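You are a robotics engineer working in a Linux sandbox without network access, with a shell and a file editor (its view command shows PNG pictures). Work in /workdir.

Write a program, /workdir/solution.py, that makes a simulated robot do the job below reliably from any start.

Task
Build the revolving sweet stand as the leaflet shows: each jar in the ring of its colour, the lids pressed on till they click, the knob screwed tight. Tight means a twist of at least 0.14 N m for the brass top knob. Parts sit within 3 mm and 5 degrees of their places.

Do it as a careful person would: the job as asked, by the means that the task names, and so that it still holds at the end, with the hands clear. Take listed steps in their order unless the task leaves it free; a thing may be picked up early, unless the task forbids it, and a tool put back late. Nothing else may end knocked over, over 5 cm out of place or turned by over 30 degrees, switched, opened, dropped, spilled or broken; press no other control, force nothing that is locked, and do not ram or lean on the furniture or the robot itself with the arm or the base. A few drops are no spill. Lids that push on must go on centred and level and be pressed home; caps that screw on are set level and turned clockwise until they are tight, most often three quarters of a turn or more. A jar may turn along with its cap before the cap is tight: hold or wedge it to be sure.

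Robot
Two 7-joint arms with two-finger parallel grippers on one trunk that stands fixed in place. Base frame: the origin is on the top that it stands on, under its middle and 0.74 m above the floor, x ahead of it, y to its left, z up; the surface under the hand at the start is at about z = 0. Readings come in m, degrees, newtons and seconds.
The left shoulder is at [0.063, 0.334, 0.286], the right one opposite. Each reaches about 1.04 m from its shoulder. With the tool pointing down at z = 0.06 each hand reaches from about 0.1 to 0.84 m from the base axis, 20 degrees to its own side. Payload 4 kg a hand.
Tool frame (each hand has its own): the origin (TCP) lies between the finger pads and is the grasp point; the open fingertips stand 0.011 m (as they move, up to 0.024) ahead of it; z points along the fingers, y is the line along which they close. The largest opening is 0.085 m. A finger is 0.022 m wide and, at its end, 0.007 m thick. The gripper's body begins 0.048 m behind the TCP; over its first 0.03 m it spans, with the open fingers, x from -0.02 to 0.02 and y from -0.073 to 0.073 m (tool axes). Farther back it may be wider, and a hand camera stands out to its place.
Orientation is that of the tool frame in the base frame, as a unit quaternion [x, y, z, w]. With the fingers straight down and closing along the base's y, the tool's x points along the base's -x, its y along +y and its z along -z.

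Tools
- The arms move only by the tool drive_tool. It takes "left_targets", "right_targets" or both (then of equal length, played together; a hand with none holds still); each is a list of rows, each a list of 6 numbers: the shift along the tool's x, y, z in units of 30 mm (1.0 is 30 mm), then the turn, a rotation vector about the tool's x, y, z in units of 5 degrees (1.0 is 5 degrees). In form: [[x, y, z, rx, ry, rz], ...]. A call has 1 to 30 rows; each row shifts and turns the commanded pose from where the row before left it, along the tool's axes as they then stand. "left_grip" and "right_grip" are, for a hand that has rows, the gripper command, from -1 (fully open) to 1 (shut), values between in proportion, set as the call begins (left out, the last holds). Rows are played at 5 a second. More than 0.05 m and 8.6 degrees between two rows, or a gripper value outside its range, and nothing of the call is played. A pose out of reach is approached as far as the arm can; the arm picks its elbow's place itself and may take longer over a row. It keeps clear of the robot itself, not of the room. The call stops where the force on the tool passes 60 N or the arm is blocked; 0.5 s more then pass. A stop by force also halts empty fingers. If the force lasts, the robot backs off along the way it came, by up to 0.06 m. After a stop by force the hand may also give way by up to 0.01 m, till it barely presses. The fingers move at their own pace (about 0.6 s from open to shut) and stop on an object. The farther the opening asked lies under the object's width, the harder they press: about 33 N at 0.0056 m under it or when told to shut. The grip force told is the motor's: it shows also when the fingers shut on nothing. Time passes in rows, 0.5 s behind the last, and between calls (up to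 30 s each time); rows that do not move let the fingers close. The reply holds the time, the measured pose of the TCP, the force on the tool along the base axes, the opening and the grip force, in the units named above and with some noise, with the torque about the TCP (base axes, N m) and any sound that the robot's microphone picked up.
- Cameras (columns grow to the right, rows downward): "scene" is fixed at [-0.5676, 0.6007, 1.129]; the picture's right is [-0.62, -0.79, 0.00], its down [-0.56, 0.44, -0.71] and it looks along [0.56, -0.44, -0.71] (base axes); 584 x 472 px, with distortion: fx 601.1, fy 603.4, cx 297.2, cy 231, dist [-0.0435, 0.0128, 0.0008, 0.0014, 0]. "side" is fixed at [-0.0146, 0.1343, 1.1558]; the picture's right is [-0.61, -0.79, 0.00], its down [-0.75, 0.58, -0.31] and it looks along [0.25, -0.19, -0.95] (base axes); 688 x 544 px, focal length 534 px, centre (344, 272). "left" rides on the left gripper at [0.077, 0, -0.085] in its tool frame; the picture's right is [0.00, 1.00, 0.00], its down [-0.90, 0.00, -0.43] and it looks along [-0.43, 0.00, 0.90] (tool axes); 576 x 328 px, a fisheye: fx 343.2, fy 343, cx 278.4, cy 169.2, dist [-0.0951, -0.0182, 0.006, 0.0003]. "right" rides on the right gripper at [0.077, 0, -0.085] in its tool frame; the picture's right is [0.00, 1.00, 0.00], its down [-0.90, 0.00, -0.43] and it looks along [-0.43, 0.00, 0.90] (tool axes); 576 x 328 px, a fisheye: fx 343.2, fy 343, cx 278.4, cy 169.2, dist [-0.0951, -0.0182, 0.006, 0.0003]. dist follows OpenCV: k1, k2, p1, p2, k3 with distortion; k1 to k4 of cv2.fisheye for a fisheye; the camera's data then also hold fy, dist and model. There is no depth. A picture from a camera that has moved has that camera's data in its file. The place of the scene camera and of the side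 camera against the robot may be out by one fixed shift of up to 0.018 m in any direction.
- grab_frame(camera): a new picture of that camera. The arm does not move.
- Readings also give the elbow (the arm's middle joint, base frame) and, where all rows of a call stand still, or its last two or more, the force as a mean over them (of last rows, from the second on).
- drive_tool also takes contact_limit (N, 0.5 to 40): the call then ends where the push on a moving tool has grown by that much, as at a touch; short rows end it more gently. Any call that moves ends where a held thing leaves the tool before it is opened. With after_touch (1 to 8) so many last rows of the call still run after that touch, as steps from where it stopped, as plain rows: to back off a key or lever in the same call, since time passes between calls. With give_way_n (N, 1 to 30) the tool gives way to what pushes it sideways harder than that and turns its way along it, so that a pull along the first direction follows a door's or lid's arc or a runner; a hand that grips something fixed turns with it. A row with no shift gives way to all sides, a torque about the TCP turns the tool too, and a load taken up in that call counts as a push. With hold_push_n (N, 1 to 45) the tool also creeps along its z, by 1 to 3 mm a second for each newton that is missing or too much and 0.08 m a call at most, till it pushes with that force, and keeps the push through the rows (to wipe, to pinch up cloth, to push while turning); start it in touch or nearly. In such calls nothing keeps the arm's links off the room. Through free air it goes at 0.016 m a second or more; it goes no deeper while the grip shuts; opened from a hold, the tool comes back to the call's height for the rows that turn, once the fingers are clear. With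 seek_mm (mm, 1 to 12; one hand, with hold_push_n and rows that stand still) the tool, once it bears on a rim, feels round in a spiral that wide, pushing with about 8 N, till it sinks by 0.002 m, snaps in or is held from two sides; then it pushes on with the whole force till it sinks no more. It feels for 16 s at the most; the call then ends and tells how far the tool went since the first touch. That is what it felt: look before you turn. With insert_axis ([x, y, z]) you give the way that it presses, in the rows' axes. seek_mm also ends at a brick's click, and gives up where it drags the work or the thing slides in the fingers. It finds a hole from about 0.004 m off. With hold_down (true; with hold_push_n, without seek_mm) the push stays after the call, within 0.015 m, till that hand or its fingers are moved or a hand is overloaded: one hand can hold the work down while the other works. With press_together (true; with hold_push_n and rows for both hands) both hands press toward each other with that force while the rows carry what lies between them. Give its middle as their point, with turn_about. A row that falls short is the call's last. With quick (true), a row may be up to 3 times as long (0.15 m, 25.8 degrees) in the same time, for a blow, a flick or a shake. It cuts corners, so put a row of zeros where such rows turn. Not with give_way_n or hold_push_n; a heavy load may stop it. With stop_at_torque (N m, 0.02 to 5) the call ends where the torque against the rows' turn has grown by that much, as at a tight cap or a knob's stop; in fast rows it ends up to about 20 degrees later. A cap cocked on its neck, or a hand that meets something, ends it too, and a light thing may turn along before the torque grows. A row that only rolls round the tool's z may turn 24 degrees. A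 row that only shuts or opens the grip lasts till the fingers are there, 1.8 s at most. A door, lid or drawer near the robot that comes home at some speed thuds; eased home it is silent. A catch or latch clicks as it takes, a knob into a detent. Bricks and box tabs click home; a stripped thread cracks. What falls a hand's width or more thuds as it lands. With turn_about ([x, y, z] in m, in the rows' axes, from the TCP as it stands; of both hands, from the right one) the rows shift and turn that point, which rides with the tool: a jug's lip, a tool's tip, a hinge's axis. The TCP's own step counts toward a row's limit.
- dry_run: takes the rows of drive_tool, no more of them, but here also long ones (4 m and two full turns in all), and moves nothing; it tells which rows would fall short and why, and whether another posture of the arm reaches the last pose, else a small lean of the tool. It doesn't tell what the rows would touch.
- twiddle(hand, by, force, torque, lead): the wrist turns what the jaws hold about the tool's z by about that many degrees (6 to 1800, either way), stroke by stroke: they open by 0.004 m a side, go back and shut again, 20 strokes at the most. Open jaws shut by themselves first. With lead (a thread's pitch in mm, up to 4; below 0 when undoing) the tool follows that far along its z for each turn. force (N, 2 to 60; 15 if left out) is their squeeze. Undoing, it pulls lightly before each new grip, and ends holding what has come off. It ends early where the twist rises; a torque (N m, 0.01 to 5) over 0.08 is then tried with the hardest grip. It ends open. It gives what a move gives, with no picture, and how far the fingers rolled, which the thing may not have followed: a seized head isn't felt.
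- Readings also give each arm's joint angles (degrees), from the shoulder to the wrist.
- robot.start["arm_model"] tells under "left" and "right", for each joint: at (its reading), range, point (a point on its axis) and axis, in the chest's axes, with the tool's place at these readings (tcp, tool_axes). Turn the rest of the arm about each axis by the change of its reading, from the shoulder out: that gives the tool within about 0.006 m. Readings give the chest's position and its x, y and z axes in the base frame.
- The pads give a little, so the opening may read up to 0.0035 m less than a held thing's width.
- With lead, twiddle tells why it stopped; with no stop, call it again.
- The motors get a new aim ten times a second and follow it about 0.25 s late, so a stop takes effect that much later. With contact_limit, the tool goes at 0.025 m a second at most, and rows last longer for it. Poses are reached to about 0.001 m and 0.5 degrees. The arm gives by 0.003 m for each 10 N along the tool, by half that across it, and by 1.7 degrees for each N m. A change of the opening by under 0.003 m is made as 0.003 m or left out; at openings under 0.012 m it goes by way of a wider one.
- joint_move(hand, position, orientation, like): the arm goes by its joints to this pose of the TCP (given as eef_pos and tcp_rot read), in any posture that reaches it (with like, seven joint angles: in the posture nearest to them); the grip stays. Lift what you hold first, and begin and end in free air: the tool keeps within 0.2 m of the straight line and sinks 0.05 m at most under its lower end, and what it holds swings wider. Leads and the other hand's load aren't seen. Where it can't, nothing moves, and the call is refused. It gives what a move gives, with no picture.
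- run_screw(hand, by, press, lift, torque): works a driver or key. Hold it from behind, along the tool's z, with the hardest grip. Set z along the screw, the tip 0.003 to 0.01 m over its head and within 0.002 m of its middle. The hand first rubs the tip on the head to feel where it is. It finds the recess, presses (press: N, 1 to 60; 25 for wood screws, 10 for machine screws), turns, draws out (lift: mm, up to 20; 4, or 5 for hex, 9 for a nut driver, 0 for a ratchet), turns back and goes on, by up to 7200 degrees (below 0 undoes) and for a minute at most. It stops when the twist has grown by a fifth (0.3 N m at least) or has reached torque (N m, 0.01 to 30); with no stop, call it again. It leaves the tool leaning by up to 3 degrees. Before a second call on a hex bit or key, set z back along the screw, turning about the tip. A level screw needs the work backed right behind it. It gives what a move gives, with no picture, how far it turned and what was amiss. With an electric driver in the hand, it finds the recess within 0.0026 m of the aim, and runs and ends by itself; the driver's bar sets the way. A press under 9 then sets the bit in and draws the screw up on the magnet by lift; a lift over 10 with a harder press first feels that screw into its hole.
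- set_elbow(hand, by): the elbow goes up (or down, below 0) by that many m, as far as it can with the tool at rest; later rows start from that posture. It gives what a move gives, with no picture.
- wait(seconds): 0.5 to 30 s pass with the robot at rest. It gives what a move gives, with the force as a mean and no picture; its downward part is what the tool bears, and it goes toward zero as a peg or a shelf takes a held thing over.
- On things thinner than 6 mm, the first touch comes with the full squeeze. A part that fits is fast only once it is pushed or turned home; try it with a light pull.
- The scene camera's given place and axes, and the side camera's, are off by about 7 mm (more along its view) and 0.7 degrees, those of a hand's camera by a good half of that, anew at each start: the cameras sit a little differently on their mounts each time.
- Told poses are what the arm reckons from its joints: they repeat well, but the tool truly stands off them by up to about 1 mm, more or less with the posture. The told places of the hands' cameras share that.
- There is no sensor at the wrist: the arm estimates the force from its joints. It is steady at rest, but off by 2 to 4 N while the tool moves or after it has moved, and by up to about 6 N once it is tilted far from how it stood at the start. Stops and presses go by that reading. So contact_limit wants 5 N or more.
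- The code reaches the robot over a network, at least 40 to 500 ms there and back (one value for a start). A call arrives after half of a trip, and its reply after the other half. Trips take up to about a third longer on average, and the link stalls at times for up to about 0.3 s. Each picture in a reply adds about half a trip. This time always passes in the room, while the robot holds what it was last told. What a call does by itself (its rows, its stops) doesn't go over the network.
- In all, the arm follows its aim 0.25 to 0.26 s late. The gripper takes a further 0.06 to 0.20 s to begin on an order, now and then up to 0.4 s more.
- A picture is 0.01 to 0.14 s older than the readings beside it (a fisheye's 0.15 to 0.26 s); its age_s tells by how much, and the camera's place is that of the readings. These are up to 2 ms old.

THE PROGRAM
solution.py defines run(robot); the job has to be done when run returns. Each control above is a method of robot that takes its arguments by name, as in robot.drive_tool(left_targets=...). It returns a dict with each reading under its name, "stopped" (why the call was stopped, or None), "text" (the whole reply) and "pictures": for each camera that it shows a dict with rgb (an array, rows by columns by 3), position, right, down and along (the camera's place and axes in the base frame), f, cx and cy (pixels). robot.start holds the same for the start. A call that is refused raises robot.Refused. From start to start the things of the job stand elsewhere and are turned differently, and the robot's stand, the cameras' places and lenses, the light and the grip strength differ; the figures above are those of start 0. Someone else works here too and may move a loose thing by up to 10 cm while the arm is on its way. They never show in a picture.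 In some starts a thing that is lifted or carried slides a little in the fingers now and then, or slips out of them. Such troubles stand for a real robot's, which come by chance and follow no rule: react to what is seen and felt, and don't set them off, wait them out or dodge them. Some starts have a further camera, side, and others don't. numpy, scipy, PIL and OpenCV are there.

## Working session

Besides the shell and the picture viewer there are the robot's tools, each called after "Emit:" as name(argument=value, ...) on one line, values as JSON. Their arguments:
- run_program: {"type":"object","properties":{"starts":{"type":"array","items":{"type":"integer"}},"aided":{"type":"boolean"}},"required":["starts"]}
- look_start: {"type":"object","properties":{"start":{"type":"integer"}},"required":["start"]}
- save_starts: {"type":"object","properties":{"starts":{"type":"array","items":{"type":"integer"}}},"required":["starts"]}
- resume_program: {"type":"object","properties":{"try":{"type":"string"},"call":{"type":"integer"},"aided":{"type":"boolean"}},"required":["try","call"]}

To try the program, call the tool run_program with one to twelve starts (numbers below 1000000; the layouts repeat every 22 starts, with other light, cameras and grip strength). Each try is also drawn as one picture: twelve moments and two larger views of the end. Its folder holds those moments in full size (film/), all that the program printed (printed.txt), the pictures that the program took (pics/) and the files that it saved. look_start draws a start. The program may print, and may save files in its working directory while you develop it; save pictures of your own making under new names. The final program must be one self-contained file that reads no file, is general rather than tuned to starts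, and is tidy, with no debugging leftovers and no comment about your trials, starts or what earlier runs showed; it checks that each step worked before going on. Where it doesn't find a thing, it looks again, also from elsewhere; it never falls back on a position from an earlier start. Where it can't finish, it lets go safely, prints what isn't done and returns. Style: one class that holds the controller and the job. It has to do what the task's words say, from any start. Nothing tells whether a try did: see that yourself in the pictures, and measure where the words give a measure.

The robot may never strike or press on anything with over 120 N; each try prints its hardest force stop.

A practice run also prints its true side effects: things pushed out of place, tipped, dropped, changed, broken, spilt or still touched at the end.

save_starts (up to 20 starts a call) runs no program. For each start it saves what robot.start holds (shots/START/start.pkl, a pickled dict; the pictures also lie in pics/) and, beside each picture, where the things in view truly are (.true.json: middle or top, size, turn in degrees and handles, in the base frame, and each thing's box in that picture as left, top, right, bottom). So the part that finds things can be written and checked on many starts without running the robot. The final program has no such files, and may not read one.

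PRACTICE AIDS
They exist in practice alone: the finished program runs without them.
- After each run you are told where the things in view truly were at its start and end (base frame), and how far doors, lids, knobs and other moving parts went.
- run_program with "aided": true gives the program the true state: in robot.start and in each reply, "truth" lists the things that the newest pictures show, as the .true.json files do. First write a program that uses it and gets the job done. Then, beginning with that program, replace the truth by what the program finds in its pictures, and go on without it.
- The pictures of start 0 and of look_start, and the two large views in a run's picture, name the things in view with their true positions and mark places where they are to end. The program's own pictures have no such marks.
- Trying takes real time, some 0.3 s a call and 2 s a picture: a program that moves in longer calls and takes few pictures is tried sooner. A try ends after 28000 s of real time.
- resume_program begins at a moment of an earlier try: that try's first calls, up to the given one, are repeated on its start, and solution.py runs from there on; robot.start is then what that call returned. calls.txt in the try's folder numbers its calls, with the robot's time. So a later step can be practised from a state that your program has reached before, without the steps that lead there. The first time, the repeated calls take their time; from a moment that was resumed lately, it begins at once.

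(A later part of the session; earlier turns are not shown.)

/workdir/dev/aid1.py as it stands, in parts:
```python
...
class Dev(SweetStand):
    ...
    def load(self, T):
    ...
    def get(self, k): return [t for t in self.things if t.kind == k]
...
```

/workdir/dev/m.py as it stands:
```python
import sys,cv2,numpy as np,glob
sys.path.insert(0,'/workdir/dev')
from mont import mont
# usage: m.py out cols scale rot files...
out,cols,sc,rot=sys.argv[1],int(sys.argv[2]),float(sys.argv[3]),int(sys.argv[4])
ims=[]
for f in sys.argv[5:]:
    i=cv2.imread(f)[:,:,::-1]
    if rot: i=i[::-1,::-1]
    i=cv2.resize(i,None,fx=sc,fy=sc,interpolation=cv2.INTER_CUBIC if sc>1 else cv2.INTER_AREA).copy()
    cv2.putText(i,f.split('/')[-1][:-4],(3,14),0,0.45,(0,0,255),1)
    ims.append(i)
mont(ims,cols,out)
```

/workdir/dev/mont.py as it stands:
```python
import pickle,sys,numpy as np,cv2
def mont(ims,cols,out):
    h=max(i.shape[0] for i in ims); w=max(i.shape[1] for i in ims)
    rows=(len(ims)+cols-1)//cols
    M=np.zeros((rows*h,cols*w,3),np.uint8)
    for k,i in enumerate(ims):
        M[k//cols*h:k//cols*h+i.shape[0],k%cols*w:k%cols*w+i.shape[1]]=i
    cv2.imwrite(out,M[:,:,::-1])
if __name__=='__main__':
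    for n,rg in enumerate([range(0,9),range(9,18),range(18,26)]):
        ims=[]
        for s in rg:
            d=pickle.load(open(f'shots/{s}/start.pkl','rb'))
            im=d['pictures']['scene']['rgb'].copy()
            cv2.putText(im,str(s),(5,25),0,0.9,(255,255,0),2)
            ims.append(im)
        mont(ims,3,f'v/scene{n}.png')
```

```bash
cd /workdir; sed -e 's/\["\(right\|left\) joints allow[^"]*"/[/' runs/007_start13/printed.txt | cut -c1-260; head -30 runs/007_start13/calls.txt | cut -c1-200; ls runs/007_start13/pics
```

```text
== washer left tilt 40 head 255 turn -75 cost 3.35
  err [-0.2156 -0.9716 -0.1965] [ 0.8816  0.2745  1.1925 -0.038  -0.6071  0.4948  0.9222]
  err [0.3027 0.0726 0.3057]
11 at t 25.6 tcp [0.2057, 0.3889, 0.0368] F [1.5, 1.3, -1.4] M [-0.2, 0.56, -0.15] op 0.0532 0.1 stop None []
12 gripped t 26.8 tcp [0.2058, 0.389, 0.0369] F [1.5, 1.4, -1.3] M [-0.2, 0.57, -0.15] op 0.0316 44.3 stop None []
13 lifted t 29.6 tcp [0.2047, 0.3894, 0.2205] F [1.6, 0.0, -3.9] M [-0.1, 0.69, -0.29] op 0.0316 44.6 stop None []
  err [ 0.8965 -1.3    -1.1943] [ 1.0201 -0.2354  1.6687 -0.1136 -0.6763  0.0816  0.6985]
18 hover t 35.2 tcp [0.2783, 0.0147, 0.2198] F [-0.6, 0.4, -0.7] M [-0.02, 0.34, -0.13] op 0.0316 44.5 stop None []
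   truth sweet stand foot [0.27, 0.015, 0.091] [0.0, 0.182] yaw -95.0 tilt 0
   truth brass thrust washer [0.27, 0.015, 0.203] [0.201, 0.206] yaw -154.0 tilt 1
20 down 0.160 t 36.8 tcp [0.2778, 0.0156, 0.2043] F [0.2, 0.7, 1.7] M [0.04, 0.25, -0.02] op 0.0316 44.4 stop None []
21 down 0.150 t 38.1 tcp [0.2785, 0.0146, 0.1952] F [-2.5, 0.0, 1.6] M [0.1, -0.14, 0.05] op 0.0316 44.5 stop None []
22 down 0.140 t 39.3 tcp [0.278, 0.0157, 0.1844] F [-2.2, 0.7, -0.6] M [0.0, 0.15, 0.04] op 0.0316 44.8 stop None []
23 down 0.100 t 41.7 tcp [0.2782, 0.0146, 0.1445] F [-2.2, 3.6, 1.8] M [-0.17, -0.23, 0.34] op 0.0316 45.4 stop None []
24 down 0.000 t 46.6 tcp [0.2787, 0.0145, 0.0553] F [-3.0, 0.1, 1.6] M [0.22, -0.05, 0.01] op 0.0316 44.9 stop stopped in row 18 (left hand): the force on the tool changed by as much as was asked; the commanded pose now lies on the row's line, as far along as 
25 opened t 47.8 tcp [0.2787, 0.0145, 0.055] F [-1.6, -0.4, 1.2] M [0.05, 0.01, 0.05] op 0.0432 0.1 stop None []
26 left t 50.4 tcp [0.279, 0.0147, 0.2301] F [-1.7, 1.1, 0.7] M [0.02, -0.11, -0.17] op 0.0432 0.0 stop None []
   truth sweet stand foot [0.27, 0.015, 0.091] [0.0, 0.182] yaw -95.0 tilt 0
   truth brass thrust washer [0.27, 0.014, 0.032] [0.03, 0.034] yaw -151.0 tilt 0
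   truth sweet stand foot [0.27, 0.015, 0.091] [0.0, 0.182] yaw -95.0 tilt 0
   truth brass thrust washer [0.27, 0.014, 0.032] [0.03, 0.034] yaw -151.0 tilt 0
== turntable left tilt 40 head 225 turn -30 cost 1.98
  err [-0.3033  0.3967 -0.9797] [-0.1165  0.1994 -0.1448 -0.0079  0.0998 -0.      0.0818]
  err [-0.6773 -0.5773  0.4226]
36 at t 60.5 tcp [0.3238, 0.2278, 0.0462] F [2.0, 1.1, -1.1] M [-0.1, 0.6, -0.21] op 0.0504 0.2 stop None []
37 gripped t 61.7 tcp [0.3241, 0.2279, 0.0463] F [2.1, 0.6, -0.4] M [-0.13, 0.54, -0.18] op 0.0276 44.7 stop None []
38 lifted t 64.5 tcp [0.3233, 0.2285, 0.2452] F [0.7, 0.4, -6.6] M [0.11, 0.37, -0.14] op 0.0276 44.7 stop None []
  err [ 0.9205 -0.7022 -0.6774] [-0.1235  0.2746 -0.1508 -0.2872  0.1543  0.1391 -0.047 ]
43 hover t 69.3 tcp [0.2763, 0.0163, 0.2453] F [-2.2, 1.8, -4.7] M [-0.04, 0.22, 0.28] op 0.0276 44.7 stop None []
   truth sweet stand foot [0.27, 0.015, 0.091] [0.0, 0.182] yaw -95.0 tilt 0
   truth sweet stand turntable [0.27, 0.014, 0.224] [0.199, 0.249] yaw -119.0 tilt 0
45 down 0.162 t 70.9 tcp [0.2755, 0.0167, 0.2289] F [-1.2, 1.4, -3.0] M [-0.06, -0.04, 0.37] op 0.0276 44.6 stop None []
46 down 0.150 t 72.2 tcp [0.2756, 0.0163, 0.2172] F [-1.8, 0.4, -4.0] M [0.12, 0.06, 0.11] op 0.0276 44.8 stop None []
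47 down 0.140 t 73.4 tcp [0.2761, 0.0165, 0.2078] F [-2.7, -1.1, -2.3] M [0.28, 0.01, 0.09] op 0.0276 45.1 stop None []
48 down 0.100 t 75.9 tcp [0.2763, 0.0162, 0.167] F [-4.2, 0.9, -4.8] M [0.05, 0.17, 0.13] op 0.0276 45.2 stop None []
49 down 0.010 t 80.2 tcp [0.2754, 0.0158, 0.0779] F [-2.4, -1.3, -4.6] M [0.21, 0.2, 0.01] op 0.0264 44.6 stop None []
50 down -0.010 t 81.5 tcp [0.2754, 0.0159, 0.077] F [-3.0, -1.8, -3.3] M [0.2, 0.15, 0.02] op 0.0264 45.0 stop stopped in row 3 (left hand): the force on the tool changed by as much as was asked; the commanded pose now lies on the row's line, as far along as t
51 opened t 82.5 tcp [0.2766, 0.016, 0.0777] F [-1.0, 0.2, -0.5] M [0.27, 0.16, -0.01] op 0.0404 0.1 stop None []
52 left t 85.1 tcp [0.2767, 0.0173, 0.2452] F [-1.1, 1.8, -0.7] M [-0.18, 0.51, 0.07] op 0.0404 0.1 stop None []
   truth sweet stand foot [0.269, 0.014, 0.091] [0.0, 0.182] yaw -95.0 tilt 0
   truth sweet stand turntable [0.269, 0.014, 0.059] [0.034, 0.084] yaw -129.0 tilt 0
   truth sweet stand foot [0.269, 0.014, 0.091] [0.0, 0.182] yaw -95.0 tilt 0
   truth sweet stand turntable [0.269, 0.014, 0.059] [0.034, 0.084] yaw -129.0 tilt 0
== sign right tilt 0 head 210 turn -30 cost 0.03
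  err [0.3    0.1    0.4939] [-1.0531  0.1005 -1.6629 -0.2794  1.0804  0.2769 -0.9972]
  err [0.     0.7    0.1939]
65 at t 105.0 tcp [0.0851, 0.1537, 0.0759] F [0.0, 0.0, 0.2] M [-0.02, -0.09, -0.15] op 0.0752 0.0 stop None []
66 gripped t 106.7 tcp [0.0852, 0.1534, 0.076] F [-0.5, 0.0, -0.2] M [-0.07, -0.15, -0.2] op 0.0516 44.2 stop None []
67 lifted t 109.9 tcp [0.0847, 0.1521, 0.2765] F [1.0, -0.1, -2.1] M [0.16, 0.06, -0.07] op 0.0516 44.9 stop None []
  err [-0.2     0.2     0.4939] [-0.9425 -0.1033 -1.504  -0.1174  0.6876 -0.0092 -0.5492]
72 hover t 114.9 tcp [0.2694, 0.0152, 0.2767] F [-0.6, -1.2, -1.0] M [0.27, -0.1, -0.09] op 0.0516 43.8 stop None []
   truth sweet stand foot [0.269, 0.014, 0.091] [0.0, 0.182] yaw -95.0 tilt 0
   truth sweet stand sign [0.269, 0.015, 0.243] [0.2, 0.286] yaw 25.0 tilt 1
74 down 0.112 t 116.6 tcp [0.2707, 0.0147, 0.2605] F [0.6, 0.0, -2.3] M [0.05, -0.04, -0.02] op 0.0516 44.2 stop None []
75 down 0.100 t 117.8 tcp [0.2696, 0.0153, 0.2483] F [-0.2, -0.1, -2.0] M [0.13, -0.23, -0.02] op 0.0516 44.1 stop None []
76 down 0.090 t 119.3 tcp [0.2697, 0.015, 0.2444] F [-1.6, 0.5, -0.2] M [-0.21, -0.29, -0.07] op 0.0516 44.2 stop stopped in row 3 (right hand): the force on the tool changed by as much as was asked; the commanded pose now lies on the row's line, as far along 
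77 opened t 120.3 tcp [0.2698, 0.015, 0.2443] F [-1.5, 1.3, -0.7] M [-0.15, -0.32, -0.07] op 0.0656 0.1 stop None []
78 left t 121.5 tcp [0.2702, 0.0147, 0.2771] F [0.7, 0.8, -2.1] M [-0.01, 0.01, -0.06] op 0.0656 0.0 stop None []
   truth sweet stand foot [0.269, 0.014, 0.091] [0.0, 0.182] yaw -96.0 tilt 0
   truth sweet stand sign [0.269, 0.014, 0.127] [0.084, 0.169] yaw 13.0 tilt 0
   truth sweet stand foot [0.269, 0.014, 0.091] [0.0, 0.182] yaw -96.0 tilt 0
   truth sweet stand sign [0.269, 0.014, 0.127] [0.084, 0.169] yaw 13.0 tilt 0
real 548.0954103469849
1 4.6 s joint_move
2 9.0 s joint_move
3 13.6 s joint_move
4 18.2 s joint_move
5 19.4 s drive_tool
6 21.1 s drive_tool
7 21.2 s grab_frame
8 23.2 s drive_tool
9 24.0 s drive_tool
10 24.8 s drive_tool
11 25.6 s drive_tool
12 26.8 s drive_tool
13 29.6 s drive_tool
14 29.7 s grab_frame
15 32.8 s drive_tool
16 33.6 s drive_tool
17 34.4 s drive_tool
18 35.2 s drive_tool
19 35.3 s grab_frame
20 36.8 s drive_tool
21 38.1 s drive_tool
22 39.3 s drive_tool
23 41.7 s drive_tool
24 46.6 s drive_tool
25 47.8 s drive_tool
26 50.4 s drive_tool
27 50.6 s grab_frame
28 50.7 s grab_frame
29 53.3 s joint_move
30 54.3 s drive_tool
000_left.json
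000_left.png
000_right.json
000_right.png
000_scene.json
000_scene.png
000_side.json
000_side.png
009_left.json
009_left.png
018_left.json
018_left.png
024_left.json
024_left.png
034_left.json
034_left.png
035_side.json
035_side.png
040_left.json
040_left.png
049_left.json
049_left.png
054_left.json
054_left.png
065_left.json
065_left.png
066_side.json
066_side.png
076_right.json
076_right.png
085_right.json
085_right.png
090_right.json
090_right.png
097_right.json
097_right.png
098_side.json
098_side.png
```

View /workdir/runs/007_start13/film.png

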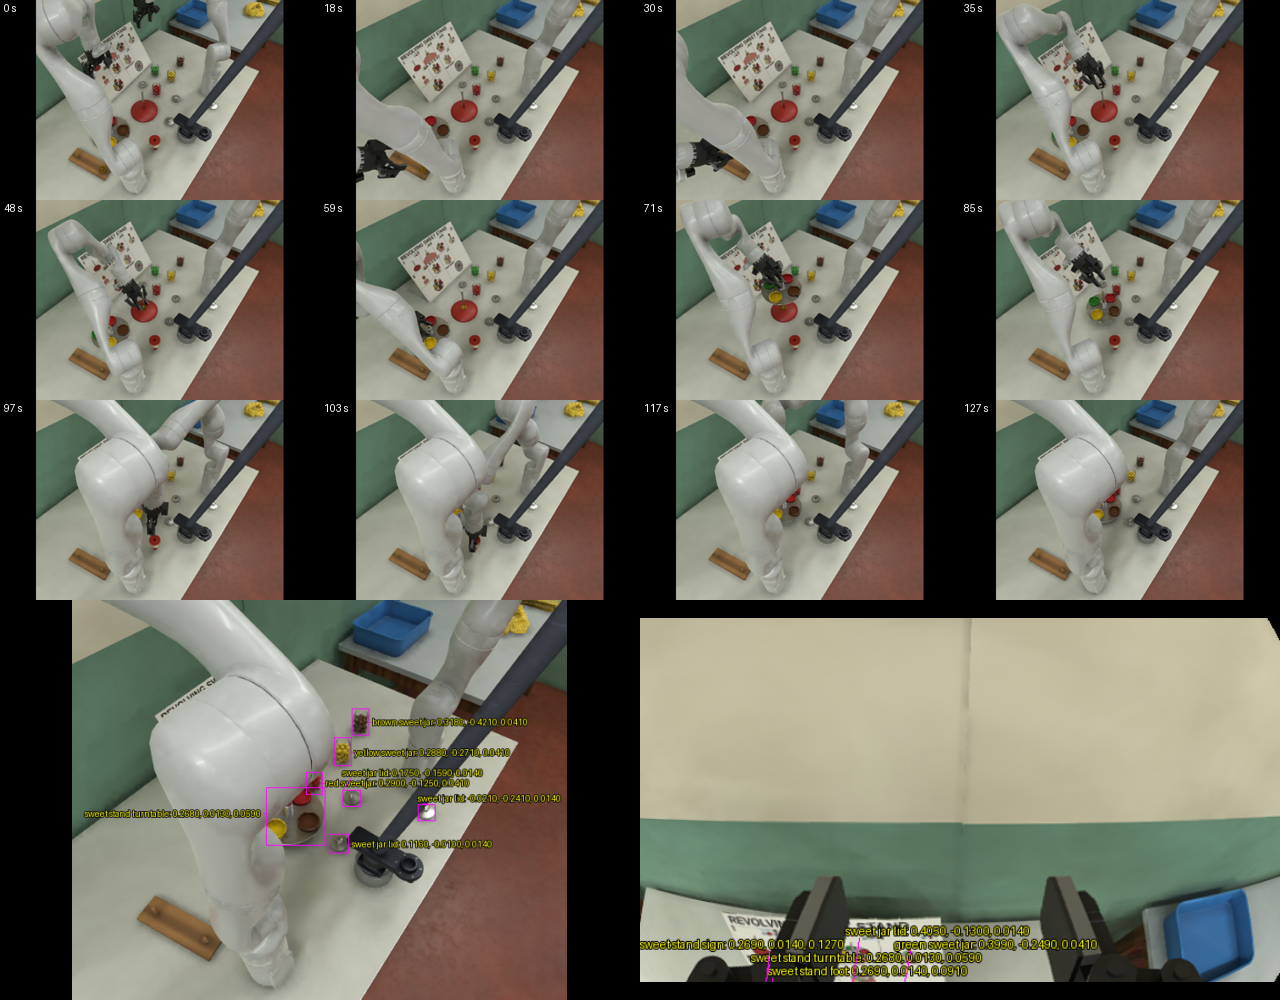

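```bash
cd /workdir
cat > dev/t.py <<'EOF'
import pickle,numpy as np
from scipy.spatial.transform import Rotation as R
np.set_printoptions(precision=1,suppress=True,linewidth=200)
L=pickle.load(open('runs/007_start13/log.pkl','rb'))
cmd={};meas={}
for i,(c,a,r) in enumerate(L):
    if c=='grab_frame': continue
    h=a.get('hand') or ('left' if 'left_targets' in a else 'right')
    m=(np.array(r[h+'_eef_pos']),R.from_quat(r[h+'_tcp_rot']))
    if c=='joint_move':
        print(i+1,'jm err',(m[0]-a['position'])*1000,np.degrees((R.from_quat(a['orientation']).inv()*m[1]).as_rotvec()),np.array(r[h+'_joint angles'])-a['like']);cmd[h]=m;meas[h]=m;continue
    out=[]
    for p,Q in (cmd[h],meas[h]):
        for row in a[h+'_targets']:
            p=p+Q.apply(np.array(row[:3])*.03);Q=Q*R.from_rotvec(np.radians(np.array(row[3:])*5))
        out.append((p,Q))
    print(i+1,len(a[h+'_targets']),'vs accum',(m[0]-out[0][0])*1000,np.degrees((out[0][1].inv()*m[1]).as_rotvec()),'vs from-measured',(m[0]-out[1][0])*1000,np.degrees((out[1][1].inv()*m[1]).as_rotvec()),'STOP' if r['stopped'] else '')
    cmd[h]=out[0] if not r['stopped'] else m;meas[h]=m
EOF
python3 dev/t.py; cd runs/007_start13/pics; python3 /workdir/dev/m.py /workdir/v/a.png 3 1 0 009_left.png 018_left.png 024_left.png 040_left.png 049_left.png 054_left.png 076_right.png 090_right.png 097_right.png
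```

```text
1 jm err [ 0.4  0.3 -0.3] [ 0.2 -0.1 -0.1] [-1.9  0.6 -3.1 -0.2  1.2  0.5 -0.8]
2 jm err [ 0.1 -0.9 -0.2] [0.2 0.1 0.1] [-1.7 -0.1 -0.5  0.1 -1.4 -0.1  0.9]
3 jm err [0.  0.2 0.4] [-0.1 -0.1 -0.2] [ 0.6 -0.   0.7 -0.1 -0.1  0.2 -0. ]
4 jm err [ 0.1  0.3 -0.1] [0.  0.2 0. ] [ 0.5 -0.2  0.5  0.1 -0.  -0.1  0.1]
5 1 vs accum [0.1 0.  0. ] [0. 0. 0.] vs from-measured [0.1 0.  0. ] [0. 0. 0.] 
6 5 vs accum [-0.1 -1.  -0.2] [ 0.  -0.4  0. ] vs from-measured [-0.2 -1.  -0.2] [ 0.  -0.4  0. ] 
8 6 vs accum [ 0.1 -1.2  0.3] [ 0.3 -0.   0.1] vs from-measured [0.3 0.1 0.3] [0.2 0.4 0. ] 
9 1 vs accum [-0.  -1.5  0.4] [-0.2  0.  -0. ] vs from-measured [-0.1 -0.3  0.1] [-0.5  0.  -0.1] 
10 1 vs accum [-0.9 -1.   0.7] [-0.2 -0.4  0. ] vs from-measured [-0.9  0.6  0.3] [ 0.  -0.4  0. ] 
11 1 vs accum [-0.3 -0.9 -0.2] [ 0. -0. -0.] vs from-measured [ 0.6  0.1 -0.9] [ 0.2  0.3 -0. ] 
12 1 vs accum [-0.2 -0.8 -0.1] [ 0. -0. -0.] vs from-measured [0.1 0.1 0.1] [0. 0. 0.] 
13 11 vs accum [-0.5 -0.1  0.7] [ 0.1 -0.4 -0. ] vs from-measured [-0.4  0.6  0.8] [ 0.1 -0.3  0. ] 
15 12 vs accum [-0.2 -1.5  1.4] [-0.1 -0.1  0.1] vs from-measured [ 0.9 -1.3 -1.2] [ 0.1  0.1 -0.1] 
16 1 vs accum [-0.5 -0.7  1.3] [ 0.1  0.  -0.1] vs from-measured [-0.3  0.8 -0.1] [ 0.2  0.1 -0.2] 
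17 1 vs accum [-0.4 -0.9  1.7] [-0.3  0.1  0.2] vs from-measured [ 0.1 -0.2  0.4] [-0.4  0.   0.3] 
18 1 vs accum [-0.2 -1.2  1.8] [-0.4 -0.2  0.1] vs from-measured [ 0.2 -0.3  0.1] [-0.  -0.2 -0.1] 
20 4 vs accum [-0.5 -0.7  1.4] [-0.2 -0.1 -0.1] vs from-measured [-0.3  0.6 -0.4] [ 0.2  0.1 -0.2] 
21 3 vs accum [-0.2 -1.1  1.9] [-0.2  0.1 -0.3] vs from-measured [ 0.4 -0.4  0.5] [ 0.   0.1 -0.3] 
22 3 vs accum [-0.2 -0.4  1.6] [-0.3  0.1  0.3] vs from-measured [-0.1  0.7 -0.3] [-0.1  0.   0.7] 
23 8 vs accum [-0.1 -1.1  1.4] [-0.1  0.1  0.1] vs from-measured [ 0.1 -0.4 -0.2] [ 0.2  0.  -0.2] 
24 18 vs accum [ 0.6 -1.9 12. ] [-0.2  0.1  0. ] vs from-measured [ 0.6 -0.5 10.6] [-0.   0.  -0.1] STOP
25 1 vs accum [ 0.   0.  -0.3] [ 0.  -0.1 -0. ] vs from-measured [ 0.   0.  -0.3] [ 0.  -0.1 -0. ] 
26 10 vs accum [ 0.7  0.2 -0.2] [0. 0. 0.] vs from-measured [0.3 0.2 0.1] [-0.   0.1  0. ] 
29 jm err [-0.1 -0.  -0.6] [-0. -0. -0.] [-0.1  0.  -0.1  0.1  0.  -0.1 -0. ]
30 1 vs accum [0.3 0.1 0.9] [-0.   0.1  0. ] vs from-measured [0.3 0.1 0.9] [-0.   0.1  0. ] 
31 5 vs accum [ 0.2  0.6 -0.1] [ 0.2 -0.1  0.1] vs from-measured [-0.3  0.4 -1. ] [ 0.2 -0.2  0.1] 
33 6 vs accum [-0.6  0.1  0.4] [ 0.3 -0.2  0.1] vs from-measured [-0.7 -0.6  0.4] [ 0.1 -0.1  0. ] 
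34 1 vs accum [0.4 0.6 0.9] [ 0.  -0.1 -0.2] vs from-measured [1.  0.5 0.5] [-0.3  0.1 -0.3] 
35 1 vs accum [0.6 0.4 0.1] [ 0.1 -0.1 -0.1] vs from-measured [ 0.2 -0.2 -0.8] [0.  0.  0.1] 
36 1 vs accum [ 0.  -0.2  1. ] [ 0.1 -0.1 -0. ] vs from-measured [-0.6 -0.6  0.8] [0.  0.  0.1] 
37 1 vs accum [ 0.3 -0.1  1.1] [ 0.1 -0.1 -0. ] vs from-measured [0.3 0.1 0.1] [0. 0. 0.] 
38 11 vs accum [-0.3  0.1  0.9] [ 0.1 -0.1  0.1] vs from-measured [-1.1  0.1 -0.2] [0.  0.  0.1] 
40 8 vs accum [ 0.1 -0.5  0.4] [ 0.3 -0.1  0.2] vs from-measured [ 0.9 -0.7 -0.7] [ 0.3 -0.1  0.1] 
41 1 vs accum [0.3 0.2 0.9] [ 0.  -0.3 -0.2] vs from-measured [0.2 0.7 0.5] [-0.3 -0.1 -0.4] 
42 1 vs accum [0.2 0.7 1.1] [-0.  -0.2 -0.2] vs from-measured [-0.1  0.5  0.2] [-0.1  0.  -0. ] 
43 1 vs accum [0.6 0.4 1. ] [-0.1 -0.2 -0.2] vs from-measured [ 0.3 -0.3 -0.1] [-0.1  0.  -0. ] 
45 4 vs accum [0.  0.5 0.5] [-0.1 -0.4 -0.3] vs from-measured [-0.5  0.1 -0.5] [-0.  -0.1 -0. ] 
46 3 vs accum [-0.4  0.2  0.4] [ 0.   0.2 -0.2] vs from-measured [-0.4 -0.3 -0.2] [0.2 0.5 0. ] 
47 3 vs accum [-0.3  0.1  0.8] [ 0.   0.  -0.2] vs from-measured [ 0.1 -0.1  0.4] [-0.  -0.1  0.1] 
48 8 vs accum [ 0.  -0.2  0.4] [ 0.1  0.1 -0.1] vs from-measured [ 0.3 -0.4 -0.4] [0.1 0.  0.1] 
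49 16 vs accum [-0.5 -0.7  0.9] [ 0.3  0.2 -0.1] vs from-measured [-0.6 -0.8  0.5] [0.2 0.2 0. ] 
50 5 vs accum [-1.1 -1.3 20.6] [ 0.4  0.3 -0. ] vs from-measured [-0.6 -0.7 19.6] [0.1 0.1 0.1] STOP
51 1 vs accum [1.2 0.1 0.7] [-0.1 -0.   0. ] vs from-measured [1.2 0.1 0.7] [-0.1 -0.   0. ] 
52 10 vs accum [1.3 1.7 0.5] [-0.3 -0.2  0.2] vs from-measured [ 0.1  1.3 -0.2] [-0.2 -0.1  0.2] 
55 jm err [0.1 0.7 0.8] [-0.1  0.1 -0.1] [-0.7 -0.1 -0.6  0.1  0.1 -0.1 -0.1]
56 jm err [ 0.3 -0.2 -0.4] [-0.1 -0.1 -0.2] [ 2.5 -0.   1.5  0.   1.   0.1 -0.8]
57 jm err [ 0.8 -0.6  1. ] [ 0.  -0.2 -0. ] [-3.9  0.2 -4.4 -0.5  0.7  0.3 -0.4]
58 jm err [-0.1 -1.1  0.1] [-0.1 -0.  -0. ] [-0.9 -0.  -1.4  0.1  0.7  0.1 -0.7]
59 1 vs accum [0.4 0.4 0. ] [ 0.  -0.1 -0. ] vs from-measured [0.4 0.4 0. ] [ 0.  -0.1 -0. ] 
60 4 vs accum [0.5 0.5 0.5] [-0.1 -0.3  0.1] vs from-measured [0.3 0.1 0.5] [-0.1 -0.1  0.1] 
62 7 vs accum [0.3 1.  0.7] [-0.   0.1  0.1] vs from-measured [0.  0.7 0.2] [ 0.   0.4 -0. ] 
63 1 vs accum [ 0.2  1.8 -0.5] [-0.1 -0.   0.1] vs from-measured [-0.1  0.8 -1.2] [-0.1 -0.1 -0. ] 
64 1 vs accum [0.  1.2 0.7] [-0.1 -0.   0.2] vs from-measured [-0.2 -0.6  1.2] [-0.  -0.   0.1] 
65 1 vs accum [ 0.1  1.9 -0. ] [-0.1 -0.1  0.1] vs from-measured [ 0.1  0.7 -0.7] [ 0.  -0.1 -0. ] 
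66 1 vs accum [0.2 1.6 0.1] [ 0.  -0.1  0.1] vs from-measured [ 0.1 -0.3  0.1] [ 0.1  0.  -0. ] 
67 12 vs accum [ 0.3  0.8 -0. ] [ 0.2 -0.2  0.1] vs from-measured [-0.3 -0.9 -0.1] [ 0.1 -0.1 -0. ] 
69 8 vs accum [-0.2  0.6 -0.5] [-0.1 -0.  -0.2] vs from-measured [-0.2  0.2  0.5] [-0.1  0.2 -0.3] 
70 1 vs accum [ 0.8  0.9 -0.8] [ 0.3 -0.1  0. ] vs from-measured [ 1.   0.3 -0.3] [ 0.3 -0.1  0.2] 
71 1 vs accum [ 0.2  1.2 -1.1] [0.2 0.2 0.2] vs from-measured [-0.6  0.3 -0.3] [-0.1  0.3  0.2] 
72 1 vs accum [-0.4  1.4 -1. ] [-0.3 -0.  -0.1] vs from-measured [-0.6  0.2  0.1] [-0.5 -0.2 -0.3] 
74 4 vs accum [ 0.3  1.  -1.1] [-0.2 -0.   0.1] vs from-measured [ 0.7 -0.3 -0.1] [ 0.1 -0.   0.2] 
75 3 vs accum [-0.1  1.3 -1.4] [-0.1 -0.   0.3] vs from-measured [-0.4  0.3 -0.3] [ 0.1 -0.   0.2] 
76 3 vs accum [-0.4  1.3  4.4] [-0.1 -0.  -0. ] vs from-measured [-0.3  0.   5.8] [ 0.  -0.  -0.3] STOP
77 1 vs accum [ 0.1  0.  -0.1] [-0.   0.1  0. ] vs from-measured [ 0.1  0.  -0.1] [-0.   0.1  0. ] 
78 3 vs accum [ 0.4 -0.3  0.4] [0.1 0.1 0. ] vs from-measured [ 0.4 -0.3  0.5] [0.1 0.  0. ] 
81 jm err [ 0.   0.2 -0.1] [-0.1 -0.3  0. ] [ 4.1  0.1  4.3 -0.2 -0.3  0.4  0.2]
82 jm err [-0.6 -0.5  0.8] [-0.3  0.2 -0. ] [-0.4 -0.1 -0.3  0.   0.  -0.1  0. ]
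```

View /workdir/v/a.png

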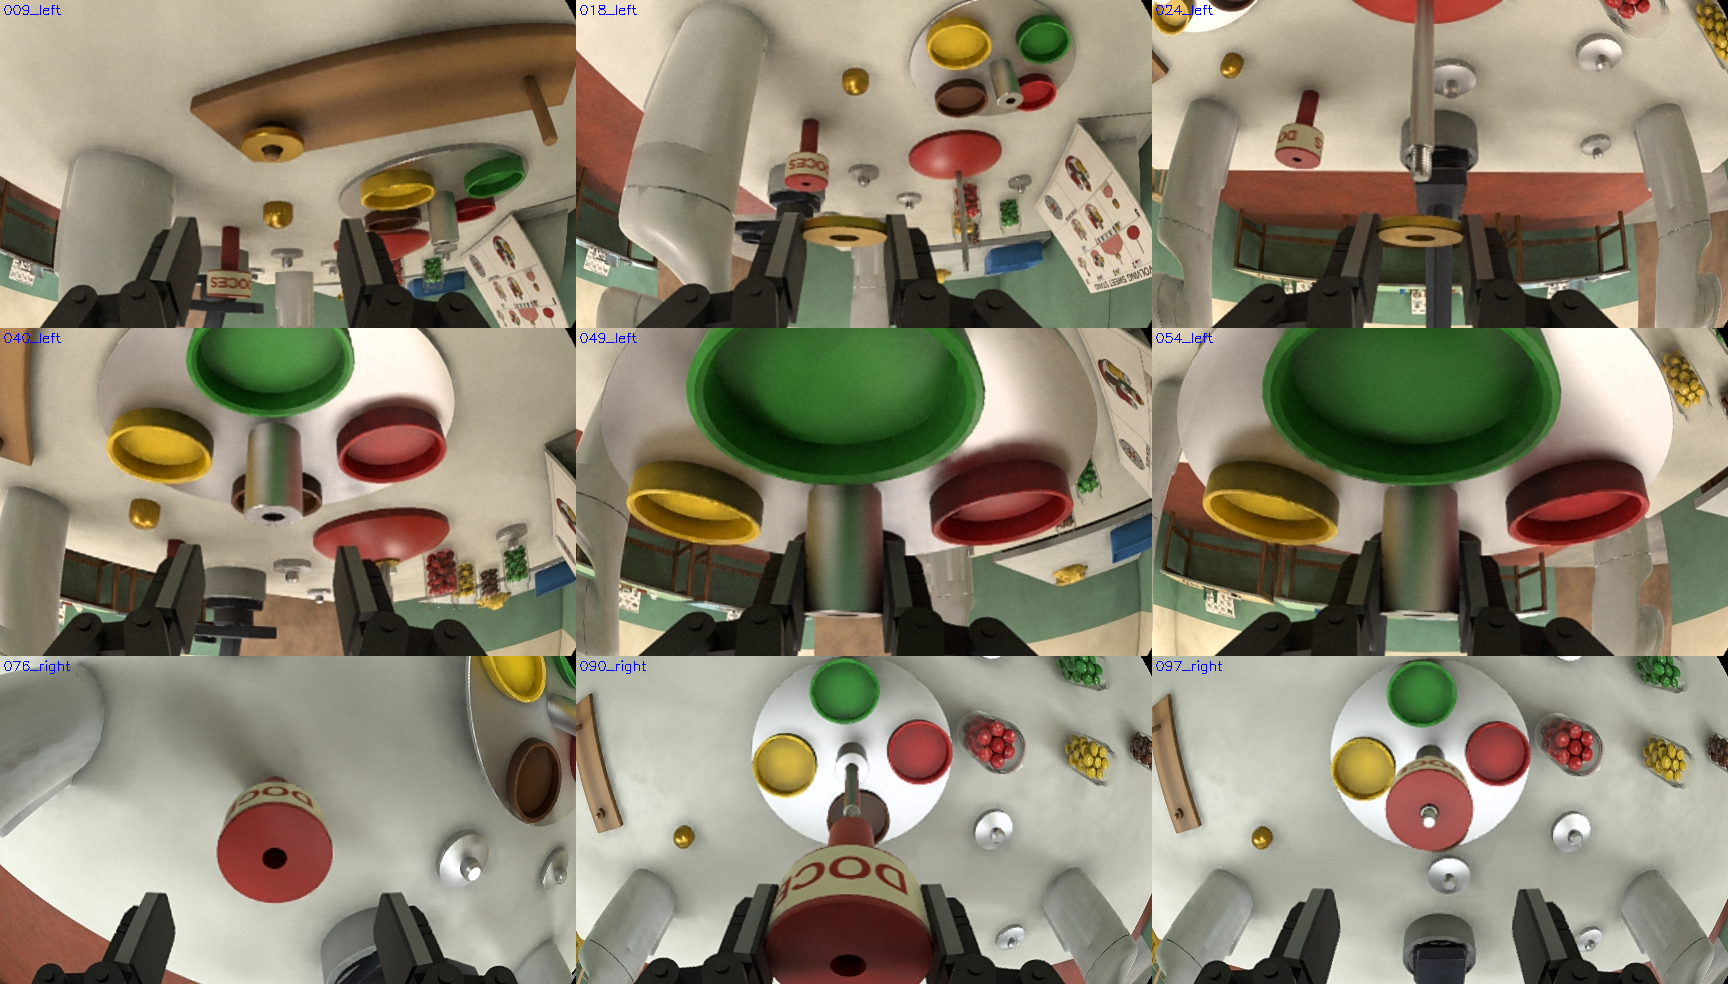

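```bash
cd /workdir && cat > dev/t.py <<'EOF'
import pickle,numpy as np
np.set_printoptions(precision=1,suppress=True,linewidth=200)
L=pickle.load(open('runs/007_start13/log.pkl','rb'))
st=pickle.load(open('shots/13/start.pkl','rb'))
for i,(c,a,r) in enumerate(L):
    if c=='joint_move':
        h=a['hand'];print(i+1,round(r['clock']-st['clock'],1),np.array(r[h+'_joint angles'])-st[h+'_joint angles'],np.linalg.norm(np.array(r[h+'_eef_pos'])-st[h+'_eef_pos']))
    st.update(r)
print(L[0][2]['text']);print(L[6][2].keys(),L[6][2]['text'][:300]); print(L[5][2].keys())
EOF
python3 dev/t.py; ls -la --time-style=full-iso runs/007_start13/pics runs/007_start13/film runs/007_start13 | cut -c25- | grep -v json
```

```text
1 4.6 [ 16.1 -21.5  35.  -10.7 -14.4  -8.9 -71.5] 0.14671799480636313
2 4.4 [ 18.2 -22.8  40.7 -10.1 -18.2  -9.9 -69.1] 0.28996310110081247
3 4.6 [-31.3  -4.   16.4  15.2 -13.    6.6 -75.9] 0.2844299562282426
4 4.6 [-32.   -4.1  15.5  15.5 -12.8   6.2 -75.7] 0.15916290396948657
29 2.9 [-27.1 -13.7  31.1  19.8 -12.7  -3.4  18.1] 0.24598668663161427
55 3.1 [-12.8 -22.    5.5 -14.   12.1  -8.   21.6] 0.30288175910741144
56 2.6 [ -9.  -21.8   8.3 -14.2  12.9  -7.6  21.1] 0.37070726995838643
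57 3.5 [ 40.4  19.9  -4.1  11.1   1.4  -0.9 -29.3] 0.443993637341798
58 2.8 [ 47.3  19.4   3.3  12.1   0.6  -1.5 -29.2] 0.45364419978657283
81 2.8 [-28.9 -13.3  -0.5 -16.8   1.    0.3  27.9] 0.3183295462252915
82 2.4 [-37.5 -13.5  -9.5 -16.4   1.6  -0.6  27.5] 0.3420660901054064
clock: 4.6
left_eef_pos: [0.4498, 0.0943, 0.2578]
left_tcp_rot: [-0.001, 1.0, 0.0, 0.0]
left_force: [0.0, 0.1, 0.0]
left_wrist_torque: [-0.02, 0.01, 0.0]
left_opening: 0.0852
left_finger_force: 0.0
left_joint angles: [12.5, 25.1, -27.7, 86.8, 12.0, 71.1, 138.1]
left_elbow: [0.233, 0.298, 0.6679]
right_eef_pos: [0.5325, -0.2651, 0.4666]
right_tcp_rot: [0.697, 0.691, 0.119, 0.149]
right_force: [-0.2, 1.3, -1.5]
right_wrist_torque: [0.01, -0.17, 0.01]
right_opening: 0.0852
right_finger_force: 0.0
right_joint angles: [-19.9, 10.7, -41.2, 72.2, 16.8, 79.8, 70.0]
right_elbow: [0.127, -0.362, 0.6999]
chest position: [-0.0001, -0.0, 0.2858]
chest axes: [[1.0, 0.0, 0.0], [0.0, 1.0, 0.0], [0.0, 0.0, 1.0]]
dict_keys(['stopped', 'text', 'taken', 'truth', 'pictures']) taken
dict_keys(['stopped', 'text', 'clock', 'left_eef_pos', 'left_tcp_rot', 'left_force', 'left_wrist_torque', 'left_opening', 'left_finger_force', 'left_joint angles', 'left_elbow', 'right_eef_pos', 'right_tcp_rot', 'right_force', 'right_wrist_torque', 'right_opening', 'right_finger_force', 'right_joint angles', 'right_elbow', "left joints allow a turn about the tool's z of", 'chest position', 'chest axes', 'truth', 'pictures'])


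     4096 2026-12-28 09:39:29.937040737 +0000 .
     4096 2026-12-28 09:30:01.165019949 +0000 ..
     1732 1970-01-01 00:00:00.000000000 +0000 calls.txt
     4096 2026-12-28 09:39:29.925040736 +0000 film
  1137045 1970-01-01 00:00:00.000000000 +0000 film.png
 10497423 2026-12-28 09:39:10.305040019 +0000 log.pkl
     4096 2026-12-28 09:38:51.776965798 +0000 pics
     9027 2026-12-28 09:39:10.301705614 +0000 printed.txt
    31315 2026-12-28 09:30:01.171302955 +0000 solution.py



   4096 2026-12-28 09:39:29.925040736 +0000 .
   4096 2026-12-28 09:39:29.937040737 +0000 ..
 234920 1970-01-01 00:00:00.000000000 +0000 00_0s.png
 218040 1970-01-01 00:00:00.000000000 +0000 01_18s.png
 218009 1970-01-01 00:00:00.000000000 +0000 02_30s.png
 222329 1970-01-01 00:00:00.000000000 +0000 03_35s.png
 220706 1970-01-01 00:00:00.000000000 +0000 04_48s.png
 220737 1970-01-01 00:00:00.000000000 +0000 05_59s.png
 218987 1970-01-01 00:00:00.000000000 +0000 06_71s.png
 220146 1970-01-01 00:00:00.000000000 +0000 07_85s.png
 203910 1970-01-01 00:00:00.000000000 +0000 08_97s.png
 202301 1970-01-01 00:00:00.000000000 +0000 09_103s.png
 203384 1970-01-01 00:00:00.000000000 +0000 10_117s.png
 211506 1970-01-01 00:00:00.000000000 +0000 11_127s.png



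   4096 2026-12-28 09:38:51.776965798 +0000 .
   4096 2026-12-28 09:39:29.937040737 +0000 ..
 278640 1970-01-01 00:00:00.000000000 +0000 000_left.png
 262250 1970-01-01 00:00:00.000000000 +0000 000_right.png
 349811 1970-01-01 00:00:00.000000000 +0000 000_scene.png
 520208 1970-01-01 00:00:00.000000000 +0000 000_side.png
 276618 1970-01-01 00:00:00.000000000 +0000 009_left.png
 289048 1970-01-01 00:00:00.000000000 +0000 018_left.png
 278648 1970-01-01 00:00:00.000000000 +0000 024_left.png
 277771 1970-01-01 00:00:00.000000000 +0000 034_left.png
 512408 1970-01-01 00:00:00.000000000 +0000 035_side.png
 283895 1970-01-01 00:00:00.000000000 +0000 040_left.png
 281386 1970-01-01 00:00:00.000000000 +0000 049_left.png
 279669 1970-01-01 00:00:00.000000000 +0000 054_left.png
 279315 1970-01-01 00:00:00.000000000 +0000 065_left.png
 512177 1970-01-01 00:00:00.000000000 +0000 066_side.png
 241503 1970-01-01 00:00:00.000000000 +0000 076_right.png
 254193 1970-01-01 00:00:00.000000000 +0000 085_right.png
 262629 1970-01-01 00:00:00.000000000 +0000 090_right.png
 260466 1970-01-01 00:00:00.000000000 +0000 097_right.png
 505130 1970-01-01 00:00:00.000000000 +0000 098_side.png
```

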